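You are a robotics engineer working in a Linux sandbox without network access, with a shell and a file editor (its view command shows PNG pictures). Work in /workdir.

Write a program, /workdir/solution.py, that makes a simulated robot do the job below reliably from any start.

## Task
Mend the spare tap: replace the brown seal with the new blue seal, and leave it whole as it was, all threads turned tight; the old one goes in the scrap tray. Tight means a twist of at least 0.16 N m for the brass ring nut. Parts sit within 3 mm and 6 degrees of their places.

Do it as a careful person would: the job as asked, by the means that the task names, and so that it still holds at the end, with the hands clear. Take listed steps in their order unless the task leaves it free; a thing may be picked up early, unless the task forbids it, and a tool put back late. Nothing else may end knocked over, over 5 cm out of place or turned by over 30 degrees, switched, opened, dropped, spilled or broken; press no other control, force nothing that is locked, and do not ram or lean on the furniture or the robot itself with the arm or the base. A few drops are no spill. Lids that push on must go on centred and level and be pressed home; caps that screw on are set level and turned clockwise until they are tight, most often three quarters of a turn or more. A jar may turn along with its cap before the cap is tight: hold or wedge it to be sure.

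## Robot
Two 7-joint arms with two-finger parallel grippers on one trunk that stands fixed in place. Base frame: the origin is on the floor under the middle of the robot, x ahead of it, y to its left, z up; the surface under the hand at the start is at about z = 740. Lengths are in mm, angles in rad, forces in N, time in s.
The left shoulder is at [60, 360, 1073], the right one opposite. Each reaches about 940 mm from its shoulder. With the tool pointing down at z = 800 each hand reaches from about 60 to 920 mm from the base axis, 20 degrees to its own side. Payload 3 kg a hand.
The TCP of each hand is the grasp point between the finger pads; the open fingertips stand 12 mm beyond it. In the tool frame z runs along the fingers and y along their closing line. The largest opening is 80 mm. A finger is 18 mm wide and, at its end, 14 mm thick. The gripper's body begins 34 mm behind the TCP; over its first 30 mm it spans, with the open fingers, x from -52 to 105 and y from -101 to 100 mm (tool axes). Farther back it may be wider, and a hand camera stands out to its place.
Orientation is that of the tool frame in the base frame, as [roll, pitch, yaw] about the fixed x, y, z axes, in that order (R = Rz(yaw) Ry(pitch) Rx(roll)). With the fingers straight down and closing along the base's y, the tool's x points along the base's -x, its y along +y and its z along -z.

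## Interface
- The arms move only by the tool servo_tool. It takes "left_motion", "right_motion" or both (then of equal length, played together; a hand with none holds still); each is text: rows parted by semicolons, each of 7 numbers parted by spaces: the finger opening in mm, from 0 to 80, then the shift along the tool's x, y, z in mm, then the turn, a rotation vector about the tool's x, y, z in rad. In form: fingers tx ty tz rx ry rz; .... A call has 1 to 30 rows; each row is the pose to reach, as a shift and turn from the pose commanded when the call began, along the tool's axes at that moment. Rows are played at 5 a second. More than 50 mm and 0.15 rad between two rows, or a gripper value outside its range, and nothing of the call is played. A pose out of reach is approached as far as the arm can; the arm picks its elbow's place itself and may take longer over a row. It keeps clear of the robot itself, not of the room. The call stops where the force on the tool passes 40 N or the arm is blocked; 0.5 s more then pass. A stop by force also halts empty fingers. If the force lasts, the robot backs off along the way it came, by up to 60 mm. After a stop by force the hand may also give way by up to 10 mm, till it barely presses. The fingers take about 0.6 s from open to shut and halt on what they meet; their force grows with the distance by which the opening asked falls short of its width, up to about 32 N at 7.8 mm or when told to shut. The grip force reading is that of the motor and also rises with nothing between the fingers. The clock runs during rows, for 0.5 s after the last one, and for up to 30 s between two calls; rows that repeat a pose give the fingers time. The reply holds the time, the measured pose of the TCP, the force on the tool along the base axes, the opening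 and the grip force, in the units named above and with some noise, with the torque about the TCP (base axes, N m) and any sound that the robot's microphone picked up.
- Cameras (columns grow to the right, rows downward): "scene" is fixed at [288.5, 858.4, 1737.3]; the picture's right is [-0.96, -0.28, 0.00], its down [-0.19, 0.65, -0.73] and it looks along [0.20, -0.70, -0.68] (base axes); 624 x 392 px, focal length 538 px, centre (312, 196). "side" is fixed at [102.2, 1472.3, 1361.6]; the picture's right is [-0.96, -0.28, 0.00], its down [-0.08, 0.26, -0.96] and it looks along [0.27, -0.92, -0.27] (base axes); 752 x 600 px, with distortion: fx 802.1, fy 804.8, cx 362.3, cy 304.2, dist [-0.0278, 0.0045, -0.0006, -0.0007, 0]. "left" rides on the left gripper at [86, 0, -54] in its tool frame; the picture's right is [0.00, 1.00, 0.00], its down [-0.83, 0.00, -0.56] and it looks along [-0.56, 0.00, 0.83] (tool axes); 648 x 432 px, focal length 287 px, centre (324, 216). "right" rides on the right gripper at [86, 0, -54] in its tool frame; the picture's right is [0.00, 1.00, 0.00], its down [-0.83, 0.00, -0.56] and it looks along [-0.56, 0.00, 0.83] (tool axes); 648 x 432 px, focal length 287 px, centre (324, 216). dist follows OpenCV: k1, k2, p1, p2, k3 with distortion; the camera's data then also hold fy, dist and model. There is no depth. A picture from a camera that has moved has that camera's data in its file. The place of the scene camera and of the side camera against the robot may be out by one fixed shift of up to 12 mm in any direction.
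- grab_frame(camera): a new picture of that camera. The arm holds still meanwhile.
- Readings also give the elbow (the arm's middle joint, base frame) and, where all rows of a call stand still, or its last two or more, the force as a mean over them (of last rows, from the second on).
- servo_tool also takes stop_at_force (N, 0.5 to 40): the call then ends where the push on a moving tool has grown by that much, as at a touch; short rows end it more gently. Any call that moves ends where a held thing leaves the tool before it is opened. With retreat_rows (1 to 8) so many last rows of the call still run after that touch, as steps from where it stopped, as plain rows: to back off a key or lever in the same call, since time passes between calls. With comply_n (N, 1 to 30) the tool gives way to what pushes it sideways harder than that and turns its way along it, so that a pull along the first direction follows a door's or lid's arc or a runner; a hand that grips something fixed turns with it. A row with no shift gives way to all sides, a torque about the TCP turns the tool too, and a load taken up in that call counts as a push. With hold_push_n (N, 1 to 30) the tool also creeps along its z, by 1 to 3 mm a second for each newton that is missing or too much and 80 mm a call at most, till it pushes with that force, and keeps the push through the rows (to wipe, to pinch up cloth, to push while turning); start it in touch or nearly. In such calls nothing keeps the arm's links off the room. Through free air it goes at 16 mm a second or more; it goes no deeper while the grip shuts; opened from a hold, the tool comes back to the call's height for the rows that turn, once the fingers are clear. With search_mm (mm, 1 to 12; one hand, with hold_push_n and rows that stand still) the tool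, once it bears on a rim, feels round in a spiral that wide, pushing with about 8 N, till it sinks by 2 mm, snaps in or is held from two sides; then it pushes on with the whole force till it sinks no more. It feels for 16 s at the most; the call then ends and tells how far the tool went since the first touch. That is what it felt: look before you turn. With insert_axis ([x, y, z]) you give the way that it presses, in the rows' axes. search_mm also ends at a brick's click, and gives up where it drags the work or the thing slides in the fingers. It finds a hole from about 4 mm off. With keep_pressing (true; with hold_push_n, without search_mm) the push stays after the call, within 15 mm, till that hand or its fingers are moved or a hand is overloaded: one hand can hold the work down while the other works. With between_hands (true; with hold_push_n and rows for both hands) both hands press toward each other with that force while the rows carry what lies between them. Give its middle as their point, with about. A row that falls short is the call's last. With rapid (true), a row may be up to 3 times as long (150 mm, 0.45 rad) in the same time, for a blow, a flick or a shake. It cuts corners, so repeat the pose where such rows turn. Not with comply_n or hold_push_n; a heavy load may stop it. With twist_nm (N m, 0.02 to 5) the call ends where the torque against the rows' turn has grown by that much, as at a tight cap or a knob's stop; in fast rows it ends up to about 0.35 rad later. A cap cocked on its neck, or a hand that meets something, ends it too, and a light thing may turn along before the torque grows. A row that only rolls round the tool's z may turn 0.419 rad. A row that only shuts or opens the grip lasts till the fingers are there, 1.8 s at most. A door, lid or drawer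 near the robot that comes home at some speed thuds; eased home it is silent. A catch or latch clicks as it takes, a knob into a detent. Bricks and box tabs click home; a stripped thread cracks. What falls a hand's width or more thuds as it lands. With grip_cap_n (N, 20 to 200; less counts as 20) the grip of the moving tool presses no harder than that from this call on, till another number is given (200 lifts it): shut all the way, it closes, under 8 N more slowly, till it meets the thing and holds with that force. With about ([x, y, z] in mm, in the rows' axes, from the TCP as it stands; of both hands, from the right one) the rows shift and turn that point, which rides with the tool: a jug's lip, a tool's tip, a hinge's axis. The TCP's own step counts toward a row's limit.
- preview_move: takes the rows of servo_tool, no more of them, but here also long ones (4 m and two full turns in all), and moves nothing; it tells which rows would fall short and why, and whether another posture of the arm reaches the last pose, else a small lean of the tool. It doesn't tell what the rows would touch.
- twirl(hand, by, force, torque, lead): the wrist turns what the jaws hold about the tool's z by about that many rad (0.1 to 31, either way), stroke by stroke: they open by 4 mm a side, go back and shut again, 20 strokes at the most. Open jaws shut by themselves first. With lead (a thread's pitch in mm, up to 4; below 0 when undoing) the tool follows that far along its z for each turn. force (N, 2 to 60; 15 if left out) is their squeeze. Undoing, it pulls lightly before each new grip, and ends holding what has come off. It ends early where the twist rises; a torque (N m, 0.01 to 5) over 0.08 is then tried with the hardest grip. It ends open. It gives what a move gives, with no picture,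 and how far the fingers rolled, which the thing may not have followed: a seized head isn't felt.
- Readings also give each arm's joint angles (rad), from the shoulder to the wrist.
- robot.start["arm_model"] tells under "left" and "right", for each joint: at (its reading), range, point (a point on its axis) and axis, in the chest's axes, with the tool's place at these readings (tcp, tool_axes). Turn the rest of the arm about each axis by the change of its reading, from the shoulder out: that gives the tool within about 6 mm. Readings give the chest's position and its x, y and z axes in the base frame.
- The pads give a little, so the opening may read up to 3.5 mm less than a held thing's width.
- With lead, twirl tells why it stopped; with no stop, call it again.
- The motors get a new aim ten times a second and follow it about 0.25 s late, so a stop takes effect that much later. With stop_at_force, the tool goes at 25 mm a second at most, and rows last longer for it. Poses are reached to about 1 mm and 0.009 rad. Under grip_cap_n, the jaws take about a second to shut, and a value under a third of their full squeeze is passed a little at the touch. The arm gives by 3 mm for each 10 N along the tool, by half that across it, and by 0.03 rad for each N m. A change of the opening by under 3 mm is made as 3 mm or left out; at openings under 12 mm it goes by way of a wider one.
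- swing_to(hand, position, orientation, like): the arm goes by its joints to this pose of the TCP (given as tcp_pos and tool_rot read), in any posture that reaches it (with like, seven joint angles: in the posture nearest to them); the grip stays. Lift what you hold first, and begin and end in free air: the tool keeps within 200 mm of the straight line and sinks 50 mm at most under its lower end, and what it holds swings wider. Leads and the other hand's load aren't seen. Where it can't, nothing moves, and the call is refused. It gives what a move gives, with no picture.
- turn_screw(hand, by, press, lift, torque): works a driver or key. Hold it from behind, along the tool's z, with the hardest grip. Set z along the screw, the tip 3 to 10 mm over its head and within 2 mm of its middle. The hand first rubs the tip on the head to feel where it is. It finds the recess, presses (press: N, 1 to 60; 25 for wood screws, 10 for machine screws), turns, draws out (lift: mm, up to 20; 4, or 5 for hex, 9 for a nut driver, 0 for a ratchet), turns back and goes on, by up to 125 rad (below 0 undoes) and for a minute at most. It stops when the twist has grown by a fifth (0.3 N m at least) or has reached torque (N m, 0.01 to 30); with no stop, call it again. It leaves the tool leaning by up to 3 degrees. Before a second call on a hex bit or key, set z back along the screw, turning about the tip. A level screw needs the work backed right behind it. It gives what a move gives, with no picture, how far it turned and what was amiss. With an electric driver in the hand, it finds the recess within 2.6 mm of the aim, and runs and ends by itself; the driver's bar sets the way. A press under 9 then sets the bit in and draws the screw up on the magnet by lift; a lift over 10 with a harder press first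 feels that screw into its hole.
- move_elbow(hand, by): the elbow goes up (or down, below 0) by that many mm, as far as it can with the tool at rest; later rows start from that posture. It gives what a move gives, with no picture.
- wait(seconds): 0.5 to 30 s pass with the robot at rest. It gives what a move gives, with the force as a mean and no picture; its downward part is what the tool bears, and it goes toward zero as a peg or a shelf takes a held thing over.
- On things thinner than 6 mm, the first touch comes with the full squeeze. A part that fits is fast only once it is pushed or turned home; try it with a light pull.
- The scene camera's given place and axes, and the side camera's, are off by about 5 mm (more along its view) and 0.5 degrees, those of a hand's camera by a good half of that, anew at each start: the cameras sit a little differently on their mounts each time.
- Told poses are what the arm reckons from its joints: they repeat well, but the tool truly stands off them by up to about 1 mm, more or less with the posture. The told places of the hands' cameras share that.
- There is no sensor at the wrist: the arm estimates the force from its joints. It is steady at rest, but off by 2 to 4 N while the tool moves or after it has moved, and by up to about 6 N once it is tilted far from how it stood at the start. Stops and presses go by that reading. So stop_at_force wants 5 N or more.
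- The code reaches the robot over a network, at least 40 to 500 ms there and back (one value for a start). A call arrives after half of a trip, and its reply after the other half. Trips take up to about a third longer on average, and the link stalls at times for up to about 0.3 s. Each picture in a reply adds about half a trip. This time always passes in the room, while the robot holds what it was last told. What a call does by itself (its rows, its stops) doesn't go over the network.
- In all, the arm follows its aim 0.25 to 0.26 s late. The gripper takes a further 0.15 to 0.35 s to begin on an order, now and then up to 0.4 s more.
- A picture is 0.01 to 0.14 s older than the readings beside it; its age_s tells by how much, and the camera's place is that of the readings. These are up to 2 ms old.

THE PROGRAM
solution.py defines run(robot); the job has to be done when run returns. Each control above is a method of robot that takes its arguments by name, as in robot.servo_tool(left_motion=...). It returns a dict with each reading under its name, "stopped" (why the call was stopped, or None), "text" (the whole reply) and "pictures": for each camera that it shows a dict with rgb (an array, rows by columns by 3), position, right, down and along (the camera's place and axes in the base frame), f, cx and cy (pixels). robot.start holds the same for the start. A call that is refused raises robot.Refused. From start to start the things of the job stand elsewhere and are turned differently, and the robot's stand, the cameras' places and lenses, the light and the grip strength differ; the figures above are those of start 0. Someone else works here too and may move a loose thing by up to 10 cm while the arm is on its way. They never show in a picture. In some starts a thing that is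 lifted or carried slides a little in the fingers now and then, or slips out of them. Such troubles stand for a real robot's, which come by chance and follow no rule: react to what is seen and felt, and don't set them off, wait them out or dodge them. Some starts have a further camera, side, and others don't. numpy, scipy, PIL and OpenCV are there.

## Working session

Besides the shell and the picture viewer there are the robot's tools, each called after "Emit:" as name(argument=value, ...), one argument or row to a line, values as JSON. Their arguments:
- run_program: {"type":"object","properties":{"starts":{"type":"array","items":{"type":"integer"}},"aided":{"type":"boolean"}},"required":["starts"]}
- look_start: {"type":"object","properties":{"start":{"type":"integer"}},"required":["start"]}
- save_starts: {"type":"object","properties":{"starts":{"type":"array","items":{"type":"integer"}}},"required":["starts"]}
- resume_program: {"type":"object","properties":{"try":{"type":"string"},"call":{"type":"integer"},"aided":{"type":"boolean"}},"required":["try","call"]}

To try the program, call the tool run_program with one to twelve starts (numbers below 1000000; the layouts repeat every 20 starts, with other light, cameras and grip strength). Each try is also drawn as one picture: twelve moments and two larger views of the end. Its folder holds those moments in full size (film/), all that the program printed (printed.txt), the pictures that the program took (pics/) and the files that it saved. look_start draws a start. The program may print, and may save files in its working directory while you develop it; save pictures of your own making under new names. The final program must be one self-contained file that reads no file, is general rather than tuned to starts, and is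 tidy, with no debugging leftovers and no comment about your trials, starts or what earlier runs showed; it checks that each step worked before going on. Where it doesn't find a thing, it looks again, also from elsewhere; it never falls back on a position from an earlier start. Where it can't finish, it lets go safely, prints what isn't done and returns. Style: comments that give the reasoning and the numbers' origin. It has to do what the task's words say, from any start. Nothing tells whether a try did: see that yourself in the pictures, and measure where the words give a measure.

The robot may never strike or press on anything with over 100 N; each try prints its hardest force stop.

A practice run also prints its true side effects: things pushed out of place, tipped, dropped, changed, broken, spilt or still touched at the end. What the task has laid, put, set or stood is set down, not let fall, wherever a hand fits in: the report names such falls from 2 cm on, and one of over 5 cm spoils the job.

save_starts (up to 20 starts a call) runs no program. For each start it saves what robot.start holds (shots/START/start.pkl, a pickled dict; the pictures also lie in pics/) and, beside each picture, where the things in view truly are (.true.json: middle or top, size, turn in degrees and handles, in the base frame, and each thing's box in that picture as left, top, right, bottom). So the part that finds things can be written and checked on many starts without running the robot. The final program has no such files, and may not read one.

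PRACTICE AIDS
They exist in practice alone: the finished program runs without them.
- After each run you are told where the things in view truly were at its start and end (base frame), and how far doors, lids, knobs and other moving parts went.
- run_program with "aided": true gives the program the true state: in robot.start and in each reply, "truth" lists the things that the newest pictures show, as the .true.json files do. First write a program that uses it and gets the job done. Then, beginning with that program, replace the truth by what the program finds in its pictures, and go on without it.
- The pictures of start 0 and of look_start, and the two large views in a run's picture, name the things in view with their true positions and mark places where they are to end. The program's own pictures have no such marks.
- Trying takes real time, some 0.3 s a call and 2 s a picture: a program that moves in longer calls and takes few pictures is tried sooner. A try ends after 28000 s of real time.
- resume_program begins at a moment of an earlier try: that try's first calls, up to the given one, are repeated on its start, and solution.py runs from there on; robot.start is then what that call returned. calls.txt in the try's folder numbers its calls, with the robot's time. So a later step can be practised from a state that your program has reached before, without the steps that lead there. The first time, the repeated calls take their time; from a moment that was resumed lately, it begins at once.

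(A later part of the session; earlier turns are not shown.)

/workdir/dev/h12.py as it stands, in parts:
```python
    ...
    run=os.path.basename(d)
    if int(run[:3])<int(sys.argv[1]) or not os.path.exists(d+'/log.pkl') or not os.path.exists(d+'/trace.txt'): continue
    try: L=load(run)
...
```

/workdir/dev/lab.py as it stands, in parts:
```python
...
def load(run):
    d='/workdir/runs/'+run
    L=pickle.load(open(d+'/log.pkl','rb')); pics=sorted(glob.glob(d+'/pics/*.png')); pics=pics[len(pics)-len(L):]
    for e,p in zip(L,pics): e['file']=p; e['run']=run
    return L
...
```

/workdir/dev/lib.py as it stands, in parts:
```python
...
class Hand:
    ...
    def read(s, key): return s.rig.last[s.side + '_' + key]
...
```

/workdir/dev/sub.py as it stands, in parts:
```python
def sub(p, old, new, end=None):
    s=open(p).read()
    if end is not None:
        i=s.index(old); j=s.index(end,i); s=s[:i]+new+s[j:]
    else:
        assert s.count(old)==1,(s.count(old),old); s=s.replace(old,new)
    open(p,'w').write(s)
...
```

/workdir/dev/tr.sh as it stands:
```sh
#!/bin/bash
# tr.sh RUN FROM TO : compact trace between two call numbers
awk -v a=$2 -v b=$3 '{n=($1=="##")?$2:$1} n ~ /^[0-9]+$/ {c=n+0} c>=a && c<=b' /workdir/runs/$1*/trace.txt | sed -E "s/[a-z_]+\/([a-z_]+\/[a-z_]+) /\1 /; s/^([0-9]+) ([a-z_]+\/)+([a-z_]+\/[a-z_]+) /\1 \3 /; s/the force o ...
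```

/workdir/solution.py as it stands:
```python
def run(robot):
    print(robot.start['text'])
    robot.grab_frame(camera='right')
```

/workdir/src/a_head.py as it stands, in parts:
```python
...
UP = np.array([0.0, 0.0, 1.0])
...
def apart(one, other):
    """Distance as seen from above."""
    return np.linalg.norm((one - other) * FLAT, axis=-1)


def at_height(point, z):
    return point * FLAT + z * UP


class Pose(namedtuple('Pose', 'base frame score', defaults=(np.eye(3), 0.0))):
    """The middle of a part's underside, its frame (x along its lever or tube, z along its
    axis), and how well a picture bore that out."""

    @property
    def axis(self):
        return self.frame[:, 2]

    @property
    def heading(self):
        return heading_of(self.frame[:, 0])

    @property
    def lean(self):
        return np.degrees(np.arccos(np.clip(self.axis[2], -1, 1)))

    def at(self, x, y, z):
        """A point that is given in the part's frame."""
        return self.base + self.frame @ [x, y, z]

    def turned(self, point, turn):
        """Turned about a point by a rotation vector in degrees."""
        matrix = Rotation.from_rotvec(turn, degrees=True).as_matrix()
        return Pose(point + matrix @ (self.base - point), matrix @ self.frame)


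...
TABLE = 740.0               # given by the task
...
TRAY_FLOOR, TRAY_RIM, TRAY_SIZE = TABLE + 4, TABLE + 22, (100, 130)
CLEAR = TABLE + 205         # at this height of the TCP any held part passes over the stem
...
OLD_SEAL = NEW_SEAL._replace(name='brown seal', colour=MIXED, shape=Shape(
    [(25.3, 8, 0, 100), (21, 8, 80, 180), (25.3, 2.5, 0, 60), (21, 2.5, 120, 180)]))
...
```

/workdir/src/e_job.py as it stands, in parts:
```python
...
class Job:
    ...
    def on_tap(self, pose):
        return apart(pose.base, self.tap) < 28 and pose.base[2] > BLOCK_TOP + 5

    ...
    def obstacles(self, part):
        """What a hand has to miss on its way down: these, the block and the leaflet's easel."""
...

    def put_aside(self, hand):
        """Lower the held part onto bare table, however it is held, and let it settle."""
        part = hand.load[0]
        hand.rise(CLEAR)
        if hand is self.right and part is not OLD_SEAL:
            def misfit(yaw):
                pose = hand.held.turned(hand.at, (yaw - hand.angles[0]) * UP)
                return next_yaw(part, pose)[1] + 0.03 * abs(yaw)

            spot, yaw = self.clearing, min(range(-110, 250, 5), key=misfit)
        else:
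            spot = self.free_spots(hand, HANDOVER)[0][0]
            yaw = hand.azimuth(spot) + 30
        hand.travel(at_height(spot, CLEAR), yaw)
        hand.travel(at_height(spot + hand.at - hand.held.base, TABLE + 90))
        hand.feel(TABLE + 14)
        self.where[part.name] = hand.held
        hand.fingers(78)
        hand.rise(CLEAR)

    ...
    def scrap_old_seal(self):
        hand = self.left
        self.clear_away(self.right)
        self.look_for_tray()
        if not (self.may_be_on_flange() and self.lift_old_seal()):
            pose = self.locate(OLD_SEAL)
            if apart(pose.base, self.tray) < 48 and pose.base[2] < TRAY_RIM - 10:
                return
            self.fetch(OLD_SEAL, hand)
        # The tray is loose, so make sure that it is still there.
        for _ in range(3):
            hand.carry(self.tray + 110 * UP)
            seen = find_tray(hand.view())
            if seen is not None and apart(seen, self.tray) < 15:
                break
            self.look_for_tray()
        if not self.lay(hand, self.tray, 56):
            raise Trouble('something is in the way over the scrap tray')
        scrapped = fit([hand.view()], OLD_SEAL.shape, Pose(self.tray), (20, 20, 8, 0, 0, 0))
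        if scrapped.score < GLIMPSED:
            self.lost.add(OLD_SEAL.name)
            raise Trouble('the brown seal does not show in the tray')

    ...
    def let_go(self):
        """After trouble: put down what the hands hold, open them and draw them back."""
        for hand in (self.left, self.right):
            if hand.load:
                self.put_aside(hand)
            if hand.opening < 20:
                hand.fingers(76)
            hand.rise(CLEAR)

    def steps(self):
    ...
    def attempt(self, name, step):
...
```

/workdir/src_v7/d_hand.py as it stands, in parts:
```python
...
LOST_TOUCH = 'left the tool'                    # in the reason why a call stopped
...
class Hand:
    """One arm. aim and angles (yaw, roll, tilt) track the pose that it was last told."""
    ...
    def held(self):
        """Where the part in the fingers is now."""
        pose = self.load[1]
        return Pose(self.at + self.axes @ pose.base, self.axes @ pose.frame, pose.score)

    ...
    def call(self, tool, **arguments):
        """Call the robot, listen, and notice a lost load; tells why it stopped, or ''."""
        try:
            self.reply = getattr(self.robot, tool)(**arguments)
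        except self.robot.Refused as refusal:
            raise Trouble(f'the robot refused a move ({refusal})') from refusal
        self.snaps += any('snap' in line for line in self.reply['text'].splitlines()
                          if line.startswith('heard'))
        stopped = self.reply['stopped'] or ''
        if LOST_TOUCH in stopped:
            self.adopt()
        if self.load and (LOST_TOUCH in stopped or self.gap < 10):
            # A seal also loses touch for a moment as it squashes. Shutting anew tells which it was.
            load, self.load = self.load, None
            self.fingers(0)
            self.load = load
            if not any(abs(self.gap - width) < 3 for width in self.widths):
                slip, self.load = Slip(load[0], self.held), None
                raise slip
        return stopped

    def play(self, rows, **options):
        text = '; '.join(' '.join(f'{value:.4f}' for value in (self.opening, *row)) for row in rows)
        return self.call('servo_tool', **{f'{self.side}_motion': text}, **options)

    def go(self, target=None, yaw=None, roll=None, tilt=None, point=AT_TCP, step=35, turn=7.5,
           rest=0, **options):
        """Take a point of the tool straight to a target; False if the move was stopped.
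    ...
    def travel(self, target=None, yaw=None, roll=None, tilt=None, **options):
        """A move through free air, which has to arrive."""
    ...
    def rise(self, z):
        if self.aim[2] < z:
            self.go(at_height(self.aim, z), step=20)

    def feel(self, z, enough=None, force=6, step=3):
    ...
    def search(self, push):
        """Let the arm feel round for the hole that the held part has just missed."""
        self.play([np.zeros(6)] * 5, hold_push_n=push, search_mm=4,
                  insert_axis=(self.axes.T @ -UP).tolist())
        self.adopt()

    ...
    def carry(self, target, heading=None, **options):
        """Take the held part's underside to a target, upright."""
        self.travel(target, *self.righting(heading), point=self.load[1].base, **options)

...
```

```bash
cd /workdir && for f in runs/0{66,79,80,87,88,90}*/trace.txt; do grep -HE "^[0-9]+ (scrap_old_seal|put_on_new_seal)" $f | grep -v -E "clear_away|look_|overview|swing" | awk '{for(i=1;i<=NF;i++) if($i=="gap"){g=$(i+1); if(g>25.7&&g<46.5) print $1,$2,g}}'; done | sed 's/runs\///; s/\/trace.txt//' | head -60; echo; grep -E "^[0-9]+ put_on_new_seal|load blue" runs/087_start56/trace.txt | cut -c1-220
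```

```text
066_start38:157 scrap_old_seal/lift_old_seal/rise 39.8
080_start51:148 scrap_old_seal/lift_old_seal 38.6
080_start51:149 scrap_old_seal/lift_old_seal/fingers 38.6
087_start63:156 scrap_old_seal/lift_old_seal/rise 40.3
088_start69:181 scrap_old_seal/lift_old_seal/rise 31.1
090_start84:184 scrap_old_seal/lift_old_seal/rise 25.8

166 put_on_new_seal/_lo/locate/clear_away/travel l t361 [-253.6  668.7 1079.7] [ 0.   0.1 20. ] F [ 0.1 -0.6 -0.2] Tz -0.04 gap 55.8 E53,399,1396   
167 put_on_new_seal/_lo/locate/look_on_bench/sightings/overview/swing/rise r t362 [-130.  -280.5 1004.6] [30.3 -0.1  0. ] F [-1.5  1.2 -1.5] Tz -0.07 gap 77.7 E123,-361,1393   
168 put_on_new_seal/_lo/locate/look_on_bench/sightings/overview/swing r t365 [-136.7   59.9 1083.5] [-0.1  0.  25.8] F [-1.4  0.   1.9] Tz 0.15 gap 77.7 E212,-291,1352 {'position': [548.7754689616633, -89.24230385679363,
169 put_on_new_seal/_lo/locate/look_on_bench/sightings/overview/swing/travel r t366 [-135.9   60.4 1083.8] [-0.1 -0.2 26.2] F [-1.7 -0.3  1.6] Tz 0.16 gap 77.7 E214,-289,1352   
170 put_on_new_seal/_lo/locate/look_on_bench/sightings/overview/view PIC right
171 put_on_new_seal/_lo/locate/look_on_bench/look_down/travel r t368 [-184.2  136.4  990.7] [38.6  0.3 22.3] F [-1.   1.6  0.1] Tz 0.17 gap 77.7 E215,-256,1341   
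172 put_on_new_seal/_lo/locate/look_on_bench/look_down/view PIC right
173 put_on_new_seal/_lo/locate/look_on_bench/look_round/travel r t372 [-229.6  147.7  920.1] [-16.9   0.    3.5] F [-1.   0.5 -0.2] Tz 0.07 gap 77.7 E168,-271,1368   
174 put_on_new_seal/_lo/locate/look_on_bench/look_round/view PIC right
175 put_on_new_seal/_lo/locate/look_on_bench/look_round/travel r t377 [-182.6   87.4  918.9] [93.2  0.1  3.2] F [-1.8  1.  -0.2] Tz -0.02 gap 77.7 E183,-293,1366   
176 put_on_new_seal/_lo/locate/look_on_bench/look_round/view PIC right
177 put_on_new_seal/fetch/pick_up/hover/rise r t380 [-182.2   87.3  945.1] [93.   0.1  3.2] F [-0.6  1.  -0.2] Tz 0.0 gap 69.8 E171,-297,1374   
178 put_on_new_seal/fetch/pick_up/hover/travel r t381 [-184.   134.2  944.8] [89.7  0.2  0. ] F [-1.4  0.9 -0.2] Tz 0.04 gap 69.8 E184,-286,1366   
179 put_on_new_seal/fetch/pick_up/travel r t382 [-185.5  134.   816.7] [89.8  0.2 -0.1] F [-1.4  1.2  0.2] Tz -0.05 gap 69.8 E245,-252,1319   
180 put_on_new_seal/fetch/pick_up/view PIC right
181 put_on_new_seal/fetch/pick_up/travel r t384 [-184.7  133.8  789.8] [89.8  0.2 -0.1] F [-0.4  1.6 -0.3] Tz -0.03 gap 69.8 E260,-244,1304   
182 put_on_new_seal/fetch/pick_up/grasp/feel r t386 [-184.8  134.   765.7] [89.8  0.2 -0.1] F [-1.   2.   0.1] Tz 0.04 gap 69.8 E270,-237,1290 {'stop_at_force': 8}  
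183 put_on_new_seal/fetch/pick_up/grasp/fingers r t389 [-184.8  134.2  766.2] [90.1  0.1 -0.1] F [-0.2  1.7  0.1] Tz -0.03 gap 22.6 E270,-237,1290   
184 put_on_new_seal/fetch/pick_up/rise r t392 [-183.9  133.9  945. ] [90.1  0.2 -0.1] F [-2.2  2.  -2. ] Tz -0.07 gap 22.6 E183,-286,1366   
185 put_on_new_seal/travel r t397 [-15.1  11.4 944. ] [-74.8   0.    0.2] F [-2.2  2.3 -1.2] Tz -0.04 gap 22.6 E250,-273,1324   
186 put_on_new_seal/travel r t398 [  1.2   0.1 944.1] [-89.5  -0.4   0.1] F [-2.1  1.6 -0.7] Tz 0.02 gap 22.6 E259,-269,1316   
187 put_on_new_seal/carry/travel r t399 [ -0.3   0.5 901.3] [-90.    0.1  -0.3] F [-1.1  1.2  0.1] Tz -0.12 gap 22.6 E270,-262,1302   
188 put_on_new_seal/lower/feel r t402 [  0.4  -0.5 881. ] [-90.    0.   -0.3] F [-2.   2.5 -0.9] Tz -0.04 gap 48.6 E276,-256,1294 {'stop_at_force': 6}  
189 put_on_new_seal/fingers r t403 [  0.4  -0.5 880.8] [-90.    0.   -0.3] F [-2.   2.6 -0.7] Tz -0.04 gap 49.6 E276,-256,1294   
190 put_on_new_seal/thread_on/_cl/check_load/view PIC right
     load blue seal moved [0. 0. 0.] axis [-0.2  0.1] head 179.9 score 0.52 base z 866.6 ERR [-1.5  0.4 -0.4] true tilt 0 yaw 108.0
191 put_on_new_seal/thread_on/carry/travel r t405 [  0.3  -0.5 878.8] [-90.    0.   -0.3] F [-2.   3.1 -0.8] Tz 0.05 gap 49.6 E276,-255,1293   
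192 put_on_new_seal/thread_on/lower/feel r t407 [  0.1  -0.2 868. ] [-89.9   0.   -0.1] F [-1.5  1.9 -0.7] Tz 0.09 gap 49.6 E281,-254,1289 {'stop_at_force': 6} r6 the force on the tool changed by as much as was asked; th
193 put_on_new_seal/thread_on/lower/feel r t408 [ -0.1  -0.1 867. ] [-89.9   0.2   0.2] F [-1.4  2.  -0.5] Tz 0.06 gap 49.6 E281,-254,1289 {'stop_at_force': 6} r4 the force on the tool changed by as much as was asked; th
194 put_on_new_seal/thread_on/_cl/check_load/view PIC right
     load blue seal moved [ 1.8 -0.   0.4] axis [ 4.8 -0.6] head -180.0 score 0.46 base z 853.2 ERR [-0.2 -0.   0.2] true tilt 5 yaw 108.0
195 put_on_new_seal/thread_on/search r t413 [  0.6   1.  848.7] [-90.    0.1  -0.1] F [-1.8  1.4  1.3] Tz 0.07 gap 49.6 E288,-250,1279 {'hold_push_n': 8, 'search_mm': 4, 'insert_axis': [-0.002999995500002024, -0.00359262
196 put_on_new_seal/lower/feel r t414 [  0.4   0.7 853.9] [-89.9   0.1  -0.1] F [-1.9  1.7 -0.8] Tz 0.0 gap 49.6 E285,-250,1282 {'stop_at_force': 6}  
197 put_on_new_seal r t419 [  0.7  -9.  850.8] [-90.3  -0.1  64.9] F [-2.2  1.   3.9] Tz -0.27 gap 49.4 E333,-392,1248   
198 put_on_new_seal r t420 [  0.7  -9.4 850.4] [-90.2  -0.1  68. ] F [-4.6  0.   3.4] Tz -0.44 gap 49.4 E336,-398,1243   
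199 put_on_new_seal r t422 [  0.9  -8.8 851.2] [-89.9   0.3  59.9] F [-3.9 -0.5  2.2] Tz -0.22 gap 49.4 E327,-382,1258   
200 put_on_new_seal/feel r t426 [  0.8  -8.3 804.5] [-89.8   0.2  60.1] F [-6.9 -1.  11.2] Tz -0.28 gap 49.4 E347,-383,1228 {'stop_at_force': 15}  
201 put_on_new_seal/release/fingers r t428 [  0.8  -8.4 804.7] [-89.8   0.2  60.1] F [-3.5 -0.4  1.8] Tz -0.3 gap 60.4 E346,-383,1228   
202 put_on_new_seal/release/rise r t431 [  0.7  -9.1 944.3] [-89.8   0.2  60. ] F [-3.9  0.2  2.8] Tz -0.39 gap 60.4 E289,-378,1304   
203 put_on_new_seal/travel r t433 [ -0.3  -1.1 945. ] [-89.9   0.1   0.2] F [-1.5  1.9 -0.6] Tz 0.03 gap 60.4 E263,-287,1319   
204 put_on_new_seal/inspect/view PIC right
```

```bash
cd /workdir && for d in runs/0{4[6-9],[5-9]?}_*; do p=$d/printed.txt; [ -f $p ] || continue; s=$(grep -c "slipped out" $p); n=$(grep -c "not to be seen" $p); nd=$(grep -m1 "^Not done" $p | cut -c1-50); [ -n "$nd" ] && echo "$(basename $d) slips=$s unseen=$n $nd"; done; echo; cat runs/0{6[2-9],[7-9]?}_*/printed.txt | grep "slipped out" | sed -E 's/.*: the (.*) slipped.*/\1/' | sort | uniq -c; grep -A3 -E "^157 " runs/066_start38/trace.txt | cut -c1-200;  grep -A3 -E "^156 " runs/087_start63/trace.txt | cut -c1-200
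```

```text
046_start13 slips=4 unseen=3 Not done: put on the handle.
046_start16 slips=4 unseen=0 Not done: put the brown seal in the scrap tray; pu
046_start9 slips=2 unseen=4 Not done: put on the handle.
050_start22 slips=1 unseen=0 Not done: put the brown seal in the scrap tray; pu
050_start29 slips=6 unseen=0 Not done: put on the blue seal; put on the spout; 
056_start22 slips=6 unseen=0 Not done: put on the blue seal; put on the spout; 
056_start29 slips=6 unseen=0 Not done: put on the blue seal; put on the spout; 
062_start1 slips=11 unseen=0 Not done: put on the blue seal; put on the spout; 
062_start2 slips=1 unseen=0 Not done: take off the handle; take off the dome; 
062_start3 slips=1 unseen=0 Not done: take off the handle; take off the dome; 
065_start2 slips=2 unseen=0 Not done: take off the dome; take off the ring nut
065_start3 slips=7 unseen=4 Not done: put on the spout; put on the slip ring; 
065_start4 slips=2 unseen=0 Not done: take off the spout; put the brown seal i
065_start5 slips=7 unseen=0 Not done: put on the spout; put on the slip ring; 
066_start37 slips=1 unseen=0 Not done: put on the spout; put on the slip ring; 
080_start45 slips=0 unseen=7 Not done: put on the ring nut; put on the dome; pu
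080_start51 slips=5 unseen=2 Not done: put on the blue seal; put on the spout; 
088_start71 slips=2 unseen=9 Not done: take off the spout; put the brown seal i
090_start83 slips=4 unseen=1 Not done: put on the handle; swing the spout back;
093_start104 slips=1 unseen=0 Not done: put on the blue seal; put on the spout; 
094_start104 slips=3 unseen=7 Not done: take off the handle; take off the dome; 

     27 blue seal
      6 brown seal
     16 dome
     26 handle
      9 ring nut
      7 slip ring
     18 spout
      1 the spout slipped out of the fingers
157 scrap_old_seal/lift_old_seal/rise l t300 [ -1.9   6.  904.6] [105.2   0.   60.2] F [-2.2  4.5 -4. ] Tz 0.25 gap 39.8 E332,248,1215  r3 the held thing left the tool; the commanded pose is now the m
158 scrap_old_seal/lift_old_seal/rise/fingers l t301 [ -1.8   6.1 904.4] [105.2   0.   60.2] F [-1.7  4.6 -4.6] Tz 0.22 gap 22.5 E332,248,1215   
159 scrap_old_seal/lift_old_seal/rise l t302 [ -1.    5.7 945.1] [105.1   0.   60.1] F [-1.9  4.9 -4.5] Tz 0.11 gap 22.5 E321,251,1236   
160 scrap_old_seal/carry/travel l t304 [ 69.2 208.7 872.1] [104.8  -0.1  17.9] F [ 0.4  1.9 -3.1] Tz 0.03 gap 22.5 E341,251,1197   
156 scrap_old_seal/lift_old_seal/rise l t305 [  0.3   6.3 905. ] [105.1  -0.2  59.9] F [ 1.3 -2.7 -2. ] Tz -0.52 gap 40.3 E302,295,1282  r3 the held thing left the tool; the commanded pose is now the 
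157 scrap_old_seal/lift_old_seal/rise/fingers l t306 [  0.3   6.5 904.8] [105.   -0.2  59.9] F [ 1.7 -2.3 -2.5] Tz -0.53 gap 22.8 E302,295,1282   
158 scrap_old_seal/lift_old_seal/rise l t307 [ -0.    6.6 945.1] [105.   -0.2  59.9] F [ 2.1 -1.6 -1.8] Tz -0.56 gap 22.8 E285,298,1301   
159 scrap_old_seal/carry/travel l t309 [ 76.6 209.4 872.6] [105.1  -0.   18.1] F [ 0.9 -1.7  0.2] Tz -0.19 gap 22.8 E319,291,1260   
```

```bash
cd /workdir && cat > dev/falls.py <<'EOF'
# for each slip in the traces: part, fall height, where it was then found, distance, lean
import glob,re,sys,numpy as np
rows=[]
for d in sorted(glob.glob('/workdir/runs/*')):
    n=int(d.split('/')[-1][:3])
    if n<50: continue
    try: T=open(d+'/trace.txt').read().split('\n')
    except: continue
    for i,l in enumerate(T):
        if 'slipped' in l and l.startswith('Trying'):
            j=i-1
            while j>0 and (not re.match(r'\d+ ',T[j]) or T[j].split()[1].endswith('fingers')): j-=1
            m=re.search(r'\[([^\]]*)\]',T[j])
            if not m: continue
            p=np.array(m.group(1).split(),float); name=re.search(r': the (.*) slipped',l).group(1)
            f=None
            for k in range(i+1,len(T)):
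                if 'slipped' in T[k]: break
                m=re.search(r'@\d+ '+name+r' at \[([^\]]*)\].* lean (\d+)',T[k])
                if m: f=np.array(m.group(1).split(),float),int(m.group(2)); break
            rows.append((name,p,f,d.split('/')[-1]))
for name in sorted({r[0] for r in rows}):
    print(name)
    for _,p,f,d in sorted([r for r in rows if r[0]==name],key=lambda r:r[1][2]):
        if np.hypot(*p[:2])<25 and f and np.hypot(*f[0][:2])<25: continue
        print('   z%.0f from(%.0f,%.0f)'%(p[2]-740,p[0],p[1]), 'NOT FOUND' if not f else 'd=%.0f lean %d'%(np.hypot(*(f[0]-p)[:2]),f[1]), d)
EOF
python dev/falls.py | grep -vE "seal" | head -150
```

```text
   z26 from(-320,-259) d=1 lean 0 065_start3
   z120 from(-149,59) d=3 lean 0 088_start78
   z138 from(-300,-41) NOT FOUND 080_start51
   z140 from(0,1) d=115 lean 0 062_start1
   z140 from(0,-1) d=179 lean 0 056_start29
   z140 from(-0,-0) d=106 lean 0 057_start22
   z141 from(0,-0) d=121 lean 0 056_start22
   z141 from(0,-1) d=124 lean 0 056_start22
   z141 from(0,-1) d=109 lean 0 056_start22
   z141 from(-0,0) d=170 lean 26 056_start29
   z141 from(0,1) d=163 lean 0 056_start29
   z141 from(-0,1) d=115 lean 0 062_start1
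   z141 from(0,-0) d=105 lean 0 057_start22
   z141 from(-0,0) d=105 lean 0 057_start22
   z141 from(0,-0) d=115 lean 0 062_start1
   z141 from(0,-0) d=163 lean 0 056_start29
   z141 from(0,-0) d=175 lean 0 056_start29
   z141 from(-0,0) d=106 lean 0 057_start22
   z141 from(-1,1) d=103 lean 0 057_start22
   z141 from(0,-0) d=108 lean 0 057_start22
   z142 from(0,0) d=111 lean 0 056_start22
   z142 from(-0,1) d=107 lean 0 057_start22
   z142 from(-0,0) NOT FOUND 062_start1
   z142 from(0,0) d=105 lean 0 056_start22
   z142 from(0,-0) d=112 lean 0 056_start22
   z142 from(0,1) d=162 lean 0 056_start29
   z142 from(0,-0) NOT FOUND 057_start22
   z143 from(0,-0) d=118 lean 0 062_start1
   z157 from(0,0) NOT FOUND 050_start29
   z160 from(-10,-0) NOT FOUND 050_start29
   z160 from(-10,6) NOT FOUND 050_start29
   z161 from(-10,5) NOT FOUND 050_start29
   z165 from(-8,-2) NOT FOUND 050_start29
   z173 from(-12,2) d=96 lean 0 062_start1
   z204 from(-183,27) d=12 lean 0 066_start35
   z205 from(-113,44) d=4 lean 0 065_start3
   z205 from(-117,180) d=1 lean 0 090_start86
   z205 from(-66,25) d=166 lean 0 090_start83
   z205 from(-136,-18) d=32 lean 0 080_start47
   z205 from(-153,59) d=4 lean 0 088_start78
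   z206 from(14,2) d=136 lean 0 080_start51
   z206 from(-320,-265) d=2 lean 0 062_start0
   z104 from(68,209) d=4 lean 0 090_start85
   z107 from(-2,5) NOT FOUND 080_start51
   z146 from(-2,6) NOT FOUND 050_start22
dome
   z73 from(-150,-244) d=1 lean 0 090_start80
   z93 from(-150,-245) d=6 lean 0 090_start81
   z103 from(-151,-245) d=15 lean 0 087_start67
   z121 from(-149,-246) d=23 lean 0 066_start34
   z122 from(-149,-245) d=15 lean 0 080_start54
   z129 from(-150,-244) d=1 lean 0 090_start87
   z172 from(-150,-245) d=1 lean 0 065_start3
   z204 from(-150,-246) d=37 lean 0 090_start82
   z205 from(-34,-55) d=10 lean 0 065_start2
handle
   z43 from(-150,-320) d=42 lean 0 065_start5
   z56 from(-195,-397) d=2 lean 0 090_start83
   z65 from(-303,-40) d=63 lean 88 094_start104
   z74 from(-151,-319) d=1 lean 0 090_start86
   z85 from(-151,-320) d=6 lean 0 088_start75
   z90 from(-315,-41) d=8 lean 0 090_start85
   z95 from(-150,-322) NOT FOUND 050_start21
   z100 from(-296,-20) d=4 lean 0 080_start55
   z132 from(-296,-292) d=69 lean 173 065_start3
   z141 from(-149,-320) d=62 lean 176 080_start55
   z173 from(-150,-320) d=244 lean 90 065_start2
   z186 from(-1,-0) d=61 lean 123 090_start83
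   z192 from(-151,-316) d=29 lean 0 088_start75
   z204 from(-14,-28) d=136 lean 88 065_start3
   z204 from(-294,-45) NOT FOUND 094_start104
   z205 from(-109,-233) d=3 lean 0 065_start5
   z205 from(-95,-203) d=135 lean 111 062_start2
   z205 from(-33,-70) d=109 lean 173 090_start85
   z205 from(-0,1) d=155 lean 0 088_start71
   z205 from(-14,-29) d=29 lean 132 062_start3
   z205 from(-141,-301) d=24 lean 0 066_start35
   z205 from(-132,-279) d=102 lean 173 087_start67
   z206 from(0,0) d=128 lean 140 094_start104
   z206 from(-104,-220) d=101 lean 0 090_start85
ring nut
   z83 from(-157,-163) NOT FOUND 050_start27
   z88 from(-150,-173) d=3 lean 0 088_start74
   z135 from(-150,-170) NOT FOUND 050_start27
   z164 from(0,-0) NOT FOUND 050_start29
   z172 from(-150,-170) d=2 lean 0 062_start1
   z205 from(-142,-160) d=2 lean 0 062_start0
   z205 from(-25,-28) d=137 lean 0 065_start5
slip ring
   z71 from(-150,-95) d=1 lean 0 065_start3
   z205 from(-149,-95) d=3 lean 0 090_start87
spout
   z93 from(20,-202) d=63 lean 13 090_start86
   z132 from(22,-200) d=20 lean 19 090_start86
   z134 from(22,-200) d=169 lean 90 090_start82
   z154 from(-53,30) NOT FOUND 088_start71
   z164 from(-50,36) d=54 lean 48 065_start3
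   z168 from(22,-201) d=61 lean 29 090_start87
   z170 from(22,-200) d=171 lean 90 090_start87
   z188 from(22,-201) d=24 lean 20 065_start4
   z188 from(22,-201) d=184 lean 90 090_start85
   z192 from(-51,34) d=197 lean 90 090_start82
   z205 from(22,-201) d=59 lean 3 062_start0
   z205 from(22,-201) d=183 lean 91 068_start37
   z205 from(-144,-63) d=75 lean 90 090_start82
   z206 from(22,-202) d=99 lean 15 066_start37
   z206 from(-38,-22) d=149 lean 10 065_start5
   z206 from(-71,-137) d=56 lean 13 065_start4
```

```bash
cd /workdir && ls runs/090_start85 runs/093_start105; grep -E "^[0-9]+ scrap_old_seal" runs/087_start56/trace.txt | tail -22 | cut -c1-200; grep -n "def find_tray" -A32 src/c_find.py; python - <<'EOF'
import pickle,glob,json
for s in range(20):
    fs=glob.glob(f'/workdir/shots/{s}/pics/*scene.true.json')
    if not fs: continue
    t=json.load(open(fs[0])); t=t.get('things',t) if isinstance(t,dict) else t
    d={x['name']:x for x in t}
    g=lambda k:[round(v) for v in d[k]['centre'][:2]] if k in d else None
    print(s,g('foot flange'),g('scrap tray'),g('blue seal'),g('ring rest'),g('swan neck spout'),g('blue knob'))
EOF
```

```text
runs/090_start85:
calls.txt
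film
film.png
log.pkl
pics
printed.txt
q.pkl
solution.py
states.pkl
trace.txt

runs/093_start105:
calls.txt
film
film.png
pics
printed.txt
solution.py
144 scrap_old_seal/lift_old_seal/travel l t318 [ -1.9   4.9 931.1] [105.   -0.3  60. ] F [-0.6  2.5  0. ] Tz -0.11 gap 76.0 E307,229,1242   
145 scrap_old_seal/lift_old_seal/travel l t321 [ -2.7   3.6 821.7] [105.   -0.3  60. ] F [ 1.1  2.4 -0.7] Tz -0.2 gap 76.0 E335,219,1174   
146 scrap_old_seal/lift_old_seal/grasp/feel l t323 [ -2.    4.  806.6] [105.   -0.3  60. ] F [1.9 2.  0.1] Tz -0.19 gap 76.0 E338,217,1164 {'stop_at_force': 8}  
147 scrap_old_seal/lift_old_seal/grasp/fingers l t325 [ -1.5   4.5 807.3] [105.1  -0.   60.2] F [3.9 3.5 0.2] Tz -0.25 gap 49.2 E340,217,1163   
148 scrap_old_seal/lift_old_seal l t328 [ -0.9   4.7 877.3] [105.    0.1  60.2] F [0.5 1.8 0.1] Tz -0.11 gap 49.2 E324,225,1210   
149 scrap_old_seal/lift_old_seal l t329 [ -3.6  12.2 876.7] [105.    0.1  60.2] F [0.3 0.6 0. ] Tz -0.16 gap 49.2 E324,231,1214   
150 scrap_old_seal/lift_old_seal/feel l t331 [ -3.5  12.3 870.3] [105.1   0.   60.2] F [0.9 1.2 0.9] Tz -0.12 gap 49.2 E325,231,1210 {'stop_at_force': 5} r7 the force on the tool changed by as much as
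151 scrap_old_seal/lift_old_seal/fingers l t333 [ -3.6  12.2 870.3] [105.1   0.   60.2] F [0.7 0.9 0.6] Tz -0.12 gap 60.1 E325,231,1210   
152 scrap_old_seal/lift_old_seal/travel l t334 [ -2.    8.2 864.4] [105.1   0.   60.2] F [ 0.5  0.8 -0.6] Tz -0.23 gap 60.1 E328,226,1204   
153 scrap_old_seal/lift_old_seal/grasp/feel l t336 [ -2.1   8.1 848.3] [105.1   0.   60.2] F [1.1 0.3 0.5] Tz -0.14 gap 60.1 E332,226,1194 {'stop_at_force': 8}  
154 scrap_old_seal/lift_old_seal/grasp/fingers l t338 [ -2.2   8.  848.7] [104.9   0.   60.2] F [ 2.1  0.6 -0.5] Tz -0.2 gap 49.6 E332,226,1194   
155 scrap_old_seal/lift_old_seal l t340 [ -2.2   8.  862.3] [104.8   0.   60. ] F [-0.3  6.2 -3.7] Tz -0.25 gap 49.6 E328,227,1203   
156 scrap_old_seal/lift_old_seal/rise l t341 [ -1.9   5.  908.1] [105.   -0.3  60.1] F [ 0.6  1.9 -0.2] Tz -0.11 gap 25.3 E316,229,1229  r3 the held thing left the tool; the commanded pose is now the 
157 scrap_old_seal/lift_old_seal/rise/fingers l t342 [ -1.9   4.9 908. ] [104.8  -0.1  60.1] F [ 0.4  2.1 -0.7] Tz -0.15 gap 22.8 E316,229,1229   
158 scrap_old_seal/lift_old_seal/rise l t344 [ -2.3   5.3 945. ] [104.8  -0.1  60.1] F [ 0.1  0.6 -0.9] Tz -0.17 gap 22.8 E305,234,1248   
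159 scrap_old_seal/carry/travel l t346 [ 66.1 206.5 873.4] [105.   -0.1  18. ] F [1.6 1.  0.5] Tz -0.23 gap 22.8 E312,229,1235   
160 scrap_old_seal/view PIC left
161 scrap_old_seal/lay/carry/travel l t348 [ 66.3 206.6 786.6] [105.1   0.1  18. ] F [ 1.2  1.8 -1.9] Tz 0.01 gap 22.8 E334,223,1187   
162 scrap_old_seal/lay/lower/feel l t351 [ 65.9 206.7 758.6] [105.    0.1  18. ] F [0.3 2.3 0.5] Tz -0.08 gap 22.8 E340,221,1170 {'stop_at_force': 6}  
163 scrap_old_seal/lay/release/fingers l t353 [ 65.8 206.7 758.5] [105.    0.1  18. ] F [0.2 2.4 0.1] Tz -0.07 gap 55.8 E340,221,1170   
164 scrap_old_seal/lay/release/rise l t356 [ 65.6 206.4 944.2] [105.    0.1  18. ] F [ 1.6  1.9 -0.7] Tz -0.06 gap 55.8 E295,239,1264   
165 scrap_old_seal/view PIC left
204:def find_tray(view):
205-    """The middle of the red patch that has the tray's size, or None."""
206-    for blob in sorted(blobs(tints(view)[0], 800), key=len, reverse=True):
207-        rim = view.on_level(blob, TRAY_RIM)[:, :2].astype(np.float32)
208-        middle, sides, _ = cv2.minAreaRect(rim)
209-        if np.allclose(sorted(sides), TRAY_SIZE, atol=16):
210-            return np.array([*middle, TRAY_FLOOR])
211-    return None
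212-
213-
214-def clutter(view, spot):
215-    """The share of the table round a spot that shows edges stronger than wood grain."""
216-    points = spot + np.vstack([circle(radius, 2 * radius) for radius in range(5, 56, 5)])
217-    strength = sample(view.edges(COARSE), view.project(points))[:, 2]
218-    return np.mean((strength > EDGE_FLOOR ** 2) | ~view.shows(points))
219-
220-
221-def calibrate(views, shift, guess):
222-    """The tap's axis and the camera's mount error, from views of the handle from several sides.
223-
224-    A mount error turns with the hand and the handle does not, which tells the two apart.
225-    """
226-    dot = HANDLE.face[1] * UP
227-    sightings = [(view, find_handle(view, HANDLE.seat)) for view in views]
228-    sightings = [(view, view.project(pose.base + dot)) for view, pose in sightings
229-                 if pose and apart(pose.base, guess) < 25]
230-    if len(sightings) < len(views) - 2:
231-        raise Trouble('the handle cannot be made out from all sides')
232-
233-    def misses(values):
234-        for view, _ in sightings:
235-            view.place(shift, values[2:])
236-        point = np.array([*values[:2], HANDLE.seat]) + dot
0 [685, 0] [680, 161] [459, 18] [476, 86] [675, 480] [575, 490]
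1 [685, -50] [755, 160] [501, 71] [470, 134] [675, 429] [575, 440]
2 [685, -200] [755, 10] [602, -139] [625, -73] [675, 279] [575, 290]
3 [685, 0] [755, 210] [459, 88] [468, 158] [675, 479] [575, 490]
4 [685, -100] [755, 110] [585, 22] [571, 91] [675, 380] [575, 390]
5 [685, -100] [755, 110] [579, -65] None [675, 379] [575, 390]
6 [735, -50] [805, 160] [618, 131] [609, 201] [725, 430] [625, 440]
7 [685, -100] None [633, 113] [625, 183] None None
8 [735, -200] None [600, 11] None None None
9 [685, -100] None [546, -15] [555, 54] [675, 379] [575, 390]
10 [735, -50] None [536, 96] [531, 166] None None
11 [735, -200] [805, 10] [547, -148] [551, -78] [725, 280] [625, 290]
12 [685, -100] None [541, 82] [553, 151] None None
13 [685, -100] [755, 110] [630, 127] [645, 196] [675, 379] [575, 390]
14 [685, -100] [755, 110] [531, -57] [522, 12] [675, 379] [575, 390]
15 [685, -100] [755, 110] [483, -70] None [675, 380] [575, 390]
16 [685, -150] [755, 60] [501, -16] [480, 51] [675, 329] [575, 340]
17 [685, -100] [755, 110] [493, 6] [534, 62] [675, 380] [575, 390]
18 [735, -100] None [586, -41] [625, 17] [725, 379] [625, 390]
19 [685, -100] [755, 110] [564, -33] [587, 33] [675, 380] [575, 390]
```

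```bash
cd /workdir && grep -hE "passed its limit|blocked" runs/0{6[2-9],[7-9]?}_*/trace.txt | awk '{print $2}' | sed -E 's/.*\/([a-z_]+\/[a-z_]+\/[a-z_]+)$/\1/' | sort | uniq -c | sort -rn | head -20; grep -n "rise(" src/*.py | wc -l; cat dev/sub.py; sed -n '80,200p' dev/spy.py | cut -c1-220
```

```text
     14 experiment
      6 fetch/move_aside/travel
      5 experiment/swing/travel
      5 <lambda>/experiment/swing
      5 <lambda>/experiment
      4 fetch/lift_spout/travel
      3 -440]
      3 -410]
      2 move_aside/grasp/fingers
      2 experiment/feel
      2 <lambda>/experiment/travel
      1 sightings/overview/rise
      1 move_aside/put_aside/rise
      1 look_on_bench/look_down/travel
      1 lift_spout/grasp/fingers
      1 fetch/pick_up/travel
      1 experiment/swing/rise
      1 experiment/move_aside/travel
      1 draw_off/grasp/fingers
21

def sub(p, old, new, end=None):
    s=open(p).read()
    if end is not None:
        i=s.index(old); j=s.index(end,i); s=s[:i]+new+s[j:]
    else:
        assert s.count(old)==1,(s.count(old),old); s=s.replace(old,new)
    open(p,'w').write(s)
A,B,C,D,E=['/workdir/src/'+n for n in ('a_head.py','b_vision.py','c_find.py','d_hand.py','e_job.py')]
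    print('     load', h.load[0].name, 'moved', A.T @ (p.base - before.base), 'axis', np.degrees(A.T @ p.axis)[:2], 'head %.1f score %.2f base z %.1f' % (p.heading, p.score, p.base[2]), ('ERR %s true tilt %s yaw %s' % (A
_cl.__name__ = 'check_load'; Hand.check_load = _cl
_loc = _Job.locate
def _lo(job, part):
    was = part.name in job.lost; p = _loc(job, part)
    if was:
        t = [v for k, v in _S['truth'].items() if _NAMES[part.name] in k]; t = t[0] if t else dict(centre=[0, 0, 0], tilt=-1, yaw=0)
        c = p.at(*{'handle': [37.2, 0, 18.3], 'spout': [78, 0, 41.5]}.get(part.name, [0, 0, part.face[1] / 2]))
        print('  @%d %s at %s err %s lean %.0f/%d head %.0f/%d score %.2f' % (_S['n'], part.name, np.round(p.base - job.tap), c - t['centre'], p.lean, t['tilt'], p.heading, t['yaw'], p.score))
    return p
_lo.__name__ = 'locate'; _Job.locate = _lo
class _Tee:
    def __init__(s, *f): s.f = f
    def write(s, x):
        for f in s.f: f.write(x)
    def flush(s): pass
RESUME = None
DROPS = 0
def run(robot):
    out = _sys.stdout; _S['trace'] = tr = open('trace.txt', 'w'); _sys.stdout = _Tee(out, tr)
    try:
        spy = _Spy(robot, tr)
        if RESUME is None: _run(spy)
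        else: _resume(spy)
    except Exception: _tb.print_exc(file=_sys.stdout)
    finally:
        print('t=%.0f calls=%d' % (_S['t'], _S['n'])); _sys.stdout = out; tr.close(); _pickle.dump(_S['log'], open('log.pkl', 'wb')); _pickle.dump(_S.get('q'), open('q.pkl', 'wb')); _pickle.dump(_S['states'], open('state
def _resume(spy):
    n, name, state, last = RESUME; _S['n'] = n
    job = Job(spy); _load(job, state)
    if 'experiment' in globals(): return experiment(job, spy)
    steps = job.steps(); names = [s[0] for s in steps]
    for s in steps[names.index(name):names.index(last) + 1 if last else None]:
        if not job.attempt(*s): print('FAILED', s[0]); break
```

```bash
cd /workdir && for f in $(grep -lE "(put_aside|overview)/rise .*(passed its limit|blocked)" runs/0*/trace.txt); do echo $f; grep -B4 -A3 -E "(put_aside|overview)/rise .*(passed its limit|blocked)" $f | cut -c1-260; done | head -50
```

```text
runs/065_start3/trace.txt
62 take_off/fetch/move_aside/put_aside/travel r t172 [-352.4 -287.2  829.9] [128.1  -0.3   0.2] F [-0.1  0.1 -0.3] Tz 0.08 gap 37.0 E113,-421,1389   
63 take_off/fetch/move_aside/put_aside/feel r t173 [-351.9 -287.4  816.7] [128.   -0.2   0.2] F [-0.3  0.5 -1.7] Tz 0.14 gap 37.0 E132,-393,1388 {'stop_at_force': 6}  
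64 take_off/fetch/move_aside/put_aside/feel r t174 [-352.  -287.4  816.7] [128.   -0.2   0.2] F [-0.2  0.6 -1.7] Tz 0.14 gap 37.0 E132,-393,1388 {'stop_at_force': 6}  
65 take_off/fetch/move_aside/put_aside/fingers r t176 [-352.  -287.4  816.5] [128.5  -0.2   0.2] F [-0.1  0.5 -0.8] Tz 0.21 gap 78.5 E132,-393,1388   
66 take_off/fetch/move_aside/put_aside/rise r t178 [-352.2 -287.2  915.7] [128.6  -0.2   0.5] F [-0.4 -0.3 -0.2] Tz 0.03 gap 78.5 E5,-540,1340  r7 the arm was blocked (forearm on something outside); the commanded p ['the right forearm leant on something, up to
67 take_off/fetch/_lo/locate/look_on_bench/sightings/overview/rise r t180 [-352.2 -287.4  919.6] [128.8  -0.1   0.7] F [0.9 0.1 0.6] Tz 0.12 gap 78.5 E-1,-529,1345  r2 the arm was blocked (forearm on something outside); the commanded p ['the right forearm lean
68 take_off/fetch/_lo/locate/look_on_bench/sightings/overview/travel r t185 [-167.9   28.4 1083.7] [-0.4 -0.1 26.1] F [-1.1 -2.6  0.1] Tz 0.13 gap 78.5 E197,-206,1325   
69 take_off/fetch/_lo/locate/look_on_bench/sightings/overview/view PIC right
70 take_off/fetch/_lo/locate/look_on_bench/look_down/travel r t189 [-345.3 -262.1  990. ] [99.3 -0.  22. ] F [-0.5  0.8  0.4] Tz 0.0 gap 78.5 E28,-515,1358   
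```

```bash
cd /workdir && python - <<'EOF'
exec(open('dev/sub.py').read())
sub(D, '''    @property
    def shift(self):
''', '''    @property
    def misfit(self):
        """How far the gap is from any that the held part gives."""
        return min(abs(self.gap - width) for width in self.widths)

    @property
    def shift(self):
''')
sub(D, '''        if self.load and (LOST_TOUCH in stopped or self.gap < 10):
            # A seal also loses touch for a moment as it squashes. Shutting anew tells which it was.
''', '''        # Fingers that lose a ring beside the post shut on the post, 10 narrower, and stay in touch.
        if self.load and (LOST_TOUCH in stopped or self.misfit > 6):
            # A seal that is just squashing gives the same signs. Shutting anew tells which it was.
''')
sub(D, '''            if not any(abs(self.gap - width) < 3 for width in self.widths):
''', '''            if self.misfit > 3:
''')
sub(D, '''        if self.aim[2] < z:
            self.go(at_height(self.aim, z), step=20)
''', '''        """Go straight up to at least z; False if that was stopped."""
        return self.aim[2] >= z or self.go(at_height(self.aim, z), step=20)
''')
sub(E, '''    def put_aside(self, hand):
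''', '''    def headroom(self, part, start, goal):
        """The lowest height at which to carry a part between two places. If it slips from there,
        it stays near; from the height of the stem it tumbles, and may roll off the table."""
        discs = self.obstacles(part)
        gaps = apart(np.linspace(start, goal, 12)[:, None], discs[:, :3]) - discs[:, 3]
        # The hand, and the longest of its loads, reach less than 115 from the TCP.
        top = np.max(discs[:, 2], where=gaps.min(axis=0) < 115, initial=TRAY_RIM)
        return min(top + part.hold + 30, CLEAR)

    def put_aside(self, hand):
''')
sub(E, '''        part = hand.load[0]
        hand.rise(CLEAR)
        if hand is self.right and part is not OLD_SEAL:
            def misfit(yaw):
''', '''        part = hand.load[0]
        if hand is self.right and part is not OLD_SEAL:
            def drawback(yaw):
''')
sub(E, "key=misfit)", "key=drawback)")
sub(E, '''        hand.travel(at_height(spot, CLEAR), yaw)
        hand.travel(at_height(spot + hand.at - hand.held.base, TABLE + 90))
''', '''        z = self.headroom(part, hand.aim, spot)
        hand.rise(z)
        hand.travel(at_height(spot, z), yaw)
        hand.travel(at_height(spot + hand.at - hand.held.base, min(z, TABLE + 90)))
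''')
sub(E, '''            if hand.load:
                self.put_aside(hand)
''', '''            if hand.load:
                self.where[hand.load[0].name] = hand.held
                # A part that will not come up off the tap is safe where it is.
                if not self.on_tap(hand.held) or hand.rise(CLEAR):
                    self.put_aside(hand)
''')
sub(E, '''        # The tray is loose, so make sure that it is still there.
        for _ in range(3):
            hand.carry(self.tray + 110 * UP)
''', '''        # The tray is loose, so make sure that it is still there; from low, lest the seal fall in.
        for _ in range(3):
            hand.carry(self.tray + 38 * UP)
''')
EOF
grep -n "def bodies" -A3 src/e_job.py >/dev/null; python dev/mk.py 087_start56 "brown seal" "put on the blue seal"
```

```text
call 136 put the brown seal in the scrap tray
```

Emit:
resume_program(
  try="087_start56",
  call=136,
  aided=true,
)

```text
start 56: the program ran to its end; ended at 427 s after 66 calls; force stops 0; side effects: none; picture: runs/096_start56/film.png
truly, at the start (base frame, mm): foot gasket middle [685.0, -150.0, 777.0], turned -90.0 degrees; foot flange middle [685.0, -150.0, 785.0], turned -90.0 degrees; blue seal middle [501.0, -15.0, 756.0], turned -73.0 degrees; swivel spout middle [621.0, -105.0, 839.0], turned 145.0 degrees; slip ring middle [685.0, -149.0, 840.0], turned -90.0 degrees; dome cover middle [685.0, -150.0, 856.0], turned -90.0 degrees; chrome handle middle [685.0, -187.0, 887.0], turned -90.0 degrees; brown seal middle [685.0, -150.0, 795.0], turned -90.0 degrees; scrap top [755.0, 60.0, 744.0], turned -90.0 degrees; clear housing middle [565.0, 430.0, 804.0], turned -90.0 degrees; blue knob middle [575.0, 340.0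, 753.0], turned -90.0 degrees; swan neck spout middle [675.0, 330.0, 810.0], turned -90.0 degrees; ring rest middle [480.0, 52.0, 746.0], turned -73.0 degrees; clear housing middle [665.0, 430.0, 804.0], turned -90.0 degrees; scrap tray middle [755.0, 60.0, 751.0], turned -90.0 degrees; clear housing middle [765.0, 430.0, 804.0], turned -90.0 degrees
truly, at the end (base frame, mm): foot gasket middle [685.0, -150.0, 777.0], turned -90.0 degrees; foot flange middle [685.0, -150.0, 785.0], turned -90.0 degrees; blue seal middle [684.0, -150.0, 795.0], turned 105.0 degrees; swivel spout middle [690.0, -356.0, 791.0], turned -161.0 degrees; slip ring middle [534.0, -245.0, 744.0], turned -138.0 degrees; valve cartridge middle [685.0, -150.0, 853.0], turned -90.0 degrees; brass ring nut middle [535.0, -322.0, 748.0], turned -105.0 degrees; dome cover middle [535.0, -394.0, 752.0], turned -145.0 degrees; chrome handle middle [535.0, -506.0, 758.0], turned -90.0 degrees; brown seal middle [751.0, 62.0, 748.0], turned -90.0 degrees; scrap top [755.0, 60.0, 744.0], turned -90.0 degrees; leaflet middle [931.0, -166.0, 873.0], turned -90.0 degrees; scrap tray middle [755.0, 60.0, 751.0], turned -90.0 degrees; ring rest middle [482.0, 52.0, 746.0], turned -73.0 degrees; clear housing middle [665.0, 430.0, 804.0], turned -90.0 degrees; swan neck spout middle [675.0, 330.0, 810.0], turned -90.0 degrees
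  @176 blue seal at [-184.  134.  752.] err [-0.3 -0.4  0. ] lean 0/0 head 0/-73 score 0.79
t=426 calls=202
```

```bash
cd /workdir && bash dev/tr.sh 096 154 168 170; python dev/pic.py 096 160 2>&1 | tail -1; cat dev/pic.py
```

```text
154 grasp/fingers l t337 [-1.8 9. 848.8] [104.7 -0.1 59.8] F [-0.4 0. -0.8] gap 49.8 E331,224,1194 
155 scrap_old_seal/lift_old_seal l t338 [-1.3 9. 860.6] [104.8 -0.2 59.7] F [-3.4 8. -5.5] gap 49.8 E327,226,1203 
156 lift_old_seal/rise l t340 [-1.5 6.2 929.9] [105. -0.2 60. ] F [1.9 1.2 -0.8] gap 24.4 E309,232,1241 r5 the held thing left the tool; the commanded pose is now the mea
157 rise/fingers l t342 [-1.5 6.3 929.8] [105. -0.2 60. ] F [3.4 1.6 -0.6] gap 22.9 E309,232,1241 
158 lift_old_seal/rise l t343 [-0.9 5.7 944.8] [104.9 -0.2 60. ] F [3.5 1.4 -2.2] gap 22.9 E305,233,1248 
159 carry/travel l t345 [66.6 207.3 800.2] [104.8 -0. 18.1] F [0.1 0.7 -0.5] gap 22.9 E328,220,1195 
160 scrap_old_seal/view PIC left
 load brown seal moved [0. 0. 0.] axis [0.1 0. ] head 104.8 score 0.00 base z 782.2 
161 carry/travel l t346 [67.4 206.7 787.2] [104.9 -0.1 18.2] F [0.6 1. -1.6] gap 22.9 E331,219,1186 
162 lower/feel l t349 [67.5 207.1 759.4] [104.8 -0.1 18.1] F [0.2 1.9 -1.5] gap 22.9 E338,218,1168 {f6} 
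163 release/fingers l t351 [67.5 207.1 759.4] [104.8 -0.1 18.1] F [0.3 1.8 -1.2] gap 55.9 E338,218,1168 
164 release/rise l t354 [66.7 206.5 944.2] [104.9 -0. 18.1] F [1.2 1.6 0.3] gap 55.9 E295,235,1262 
165 scrap_old_seal/view PIC left
## 165 put on the blue seal
166 clear_away/travel l t359 [-254.4 669.6 1078.8] [0.1 -0.2 20.2] F [0.1 -2. -0.3] gap 55.9 E54,401,1397 
167 swing/rise r t360 [-129.9 -280.3 1005.3] [30.3 0.3 -0.1] F [-1.4 1.6 -0.5] gap 77.7 E124,-362,1392 
168 overview/swing r t363 [-136.7 60. 1083.8] [0.2 0. 26. ] F [-1.1 -0.1 0. ] gap 77.7 E226,-315,1351 {'position': [548.7754689616633, -89.24230385679363, 1083.6775286466
/workdir/runs/096_start56/pics/196_left.png
# pic.py RUN N : file name of the picture taken at call N
import pickle,glob,sys
def files(run):
    d=glob.glob('/workdir/runs/'+run+'*')[0] if not run.endswith('/') else '/workdir/runs/'+run
    L=pickle.load(open(d+'/log.pkl','rb')); pics=sorted(glob.glob(d+'/pics/*.png')); pics=pics[len(pics)-len(L):]
    return {e['n']:p for e,p in zip(L,pics)}
if __name__=='__main__':
    f=files(sys.argv[1]); print(' '.join(f[int(n)] for n in sys.argv[2:]))
```

View /workdir/runs/096_start56/pics/196_left.png

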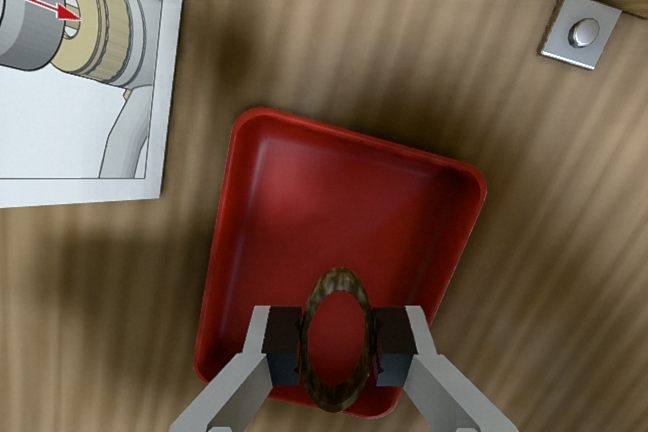

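```bash
cd /workdir && cat > dev/x_silent.py <<'EOF'


def experiment(job, spy):
    hand = job.right; search = Hand.search; done = []
    def silent(h, push):
        search(h, push)
        if not done:
            done.append(1)
            spy.servo_tool(right_motion='; '.join(['56 0 0 0 0 0 0'] * 5))
            h.play([np.zeros(6)] * 5)
    Hand.search = silent
    steps = job.steps(); names = [s[0] for s in steps]
    for s in steps[names.index('put on the blue seal'):names.index('put on the spout') + 1]:
        print(s[0], job.attempt(*s))
EOF
python dev/mk.py 087_start56 "put on the blue seal" dev/x_silent.py
```

```text
call 165 put on the blue seal
```

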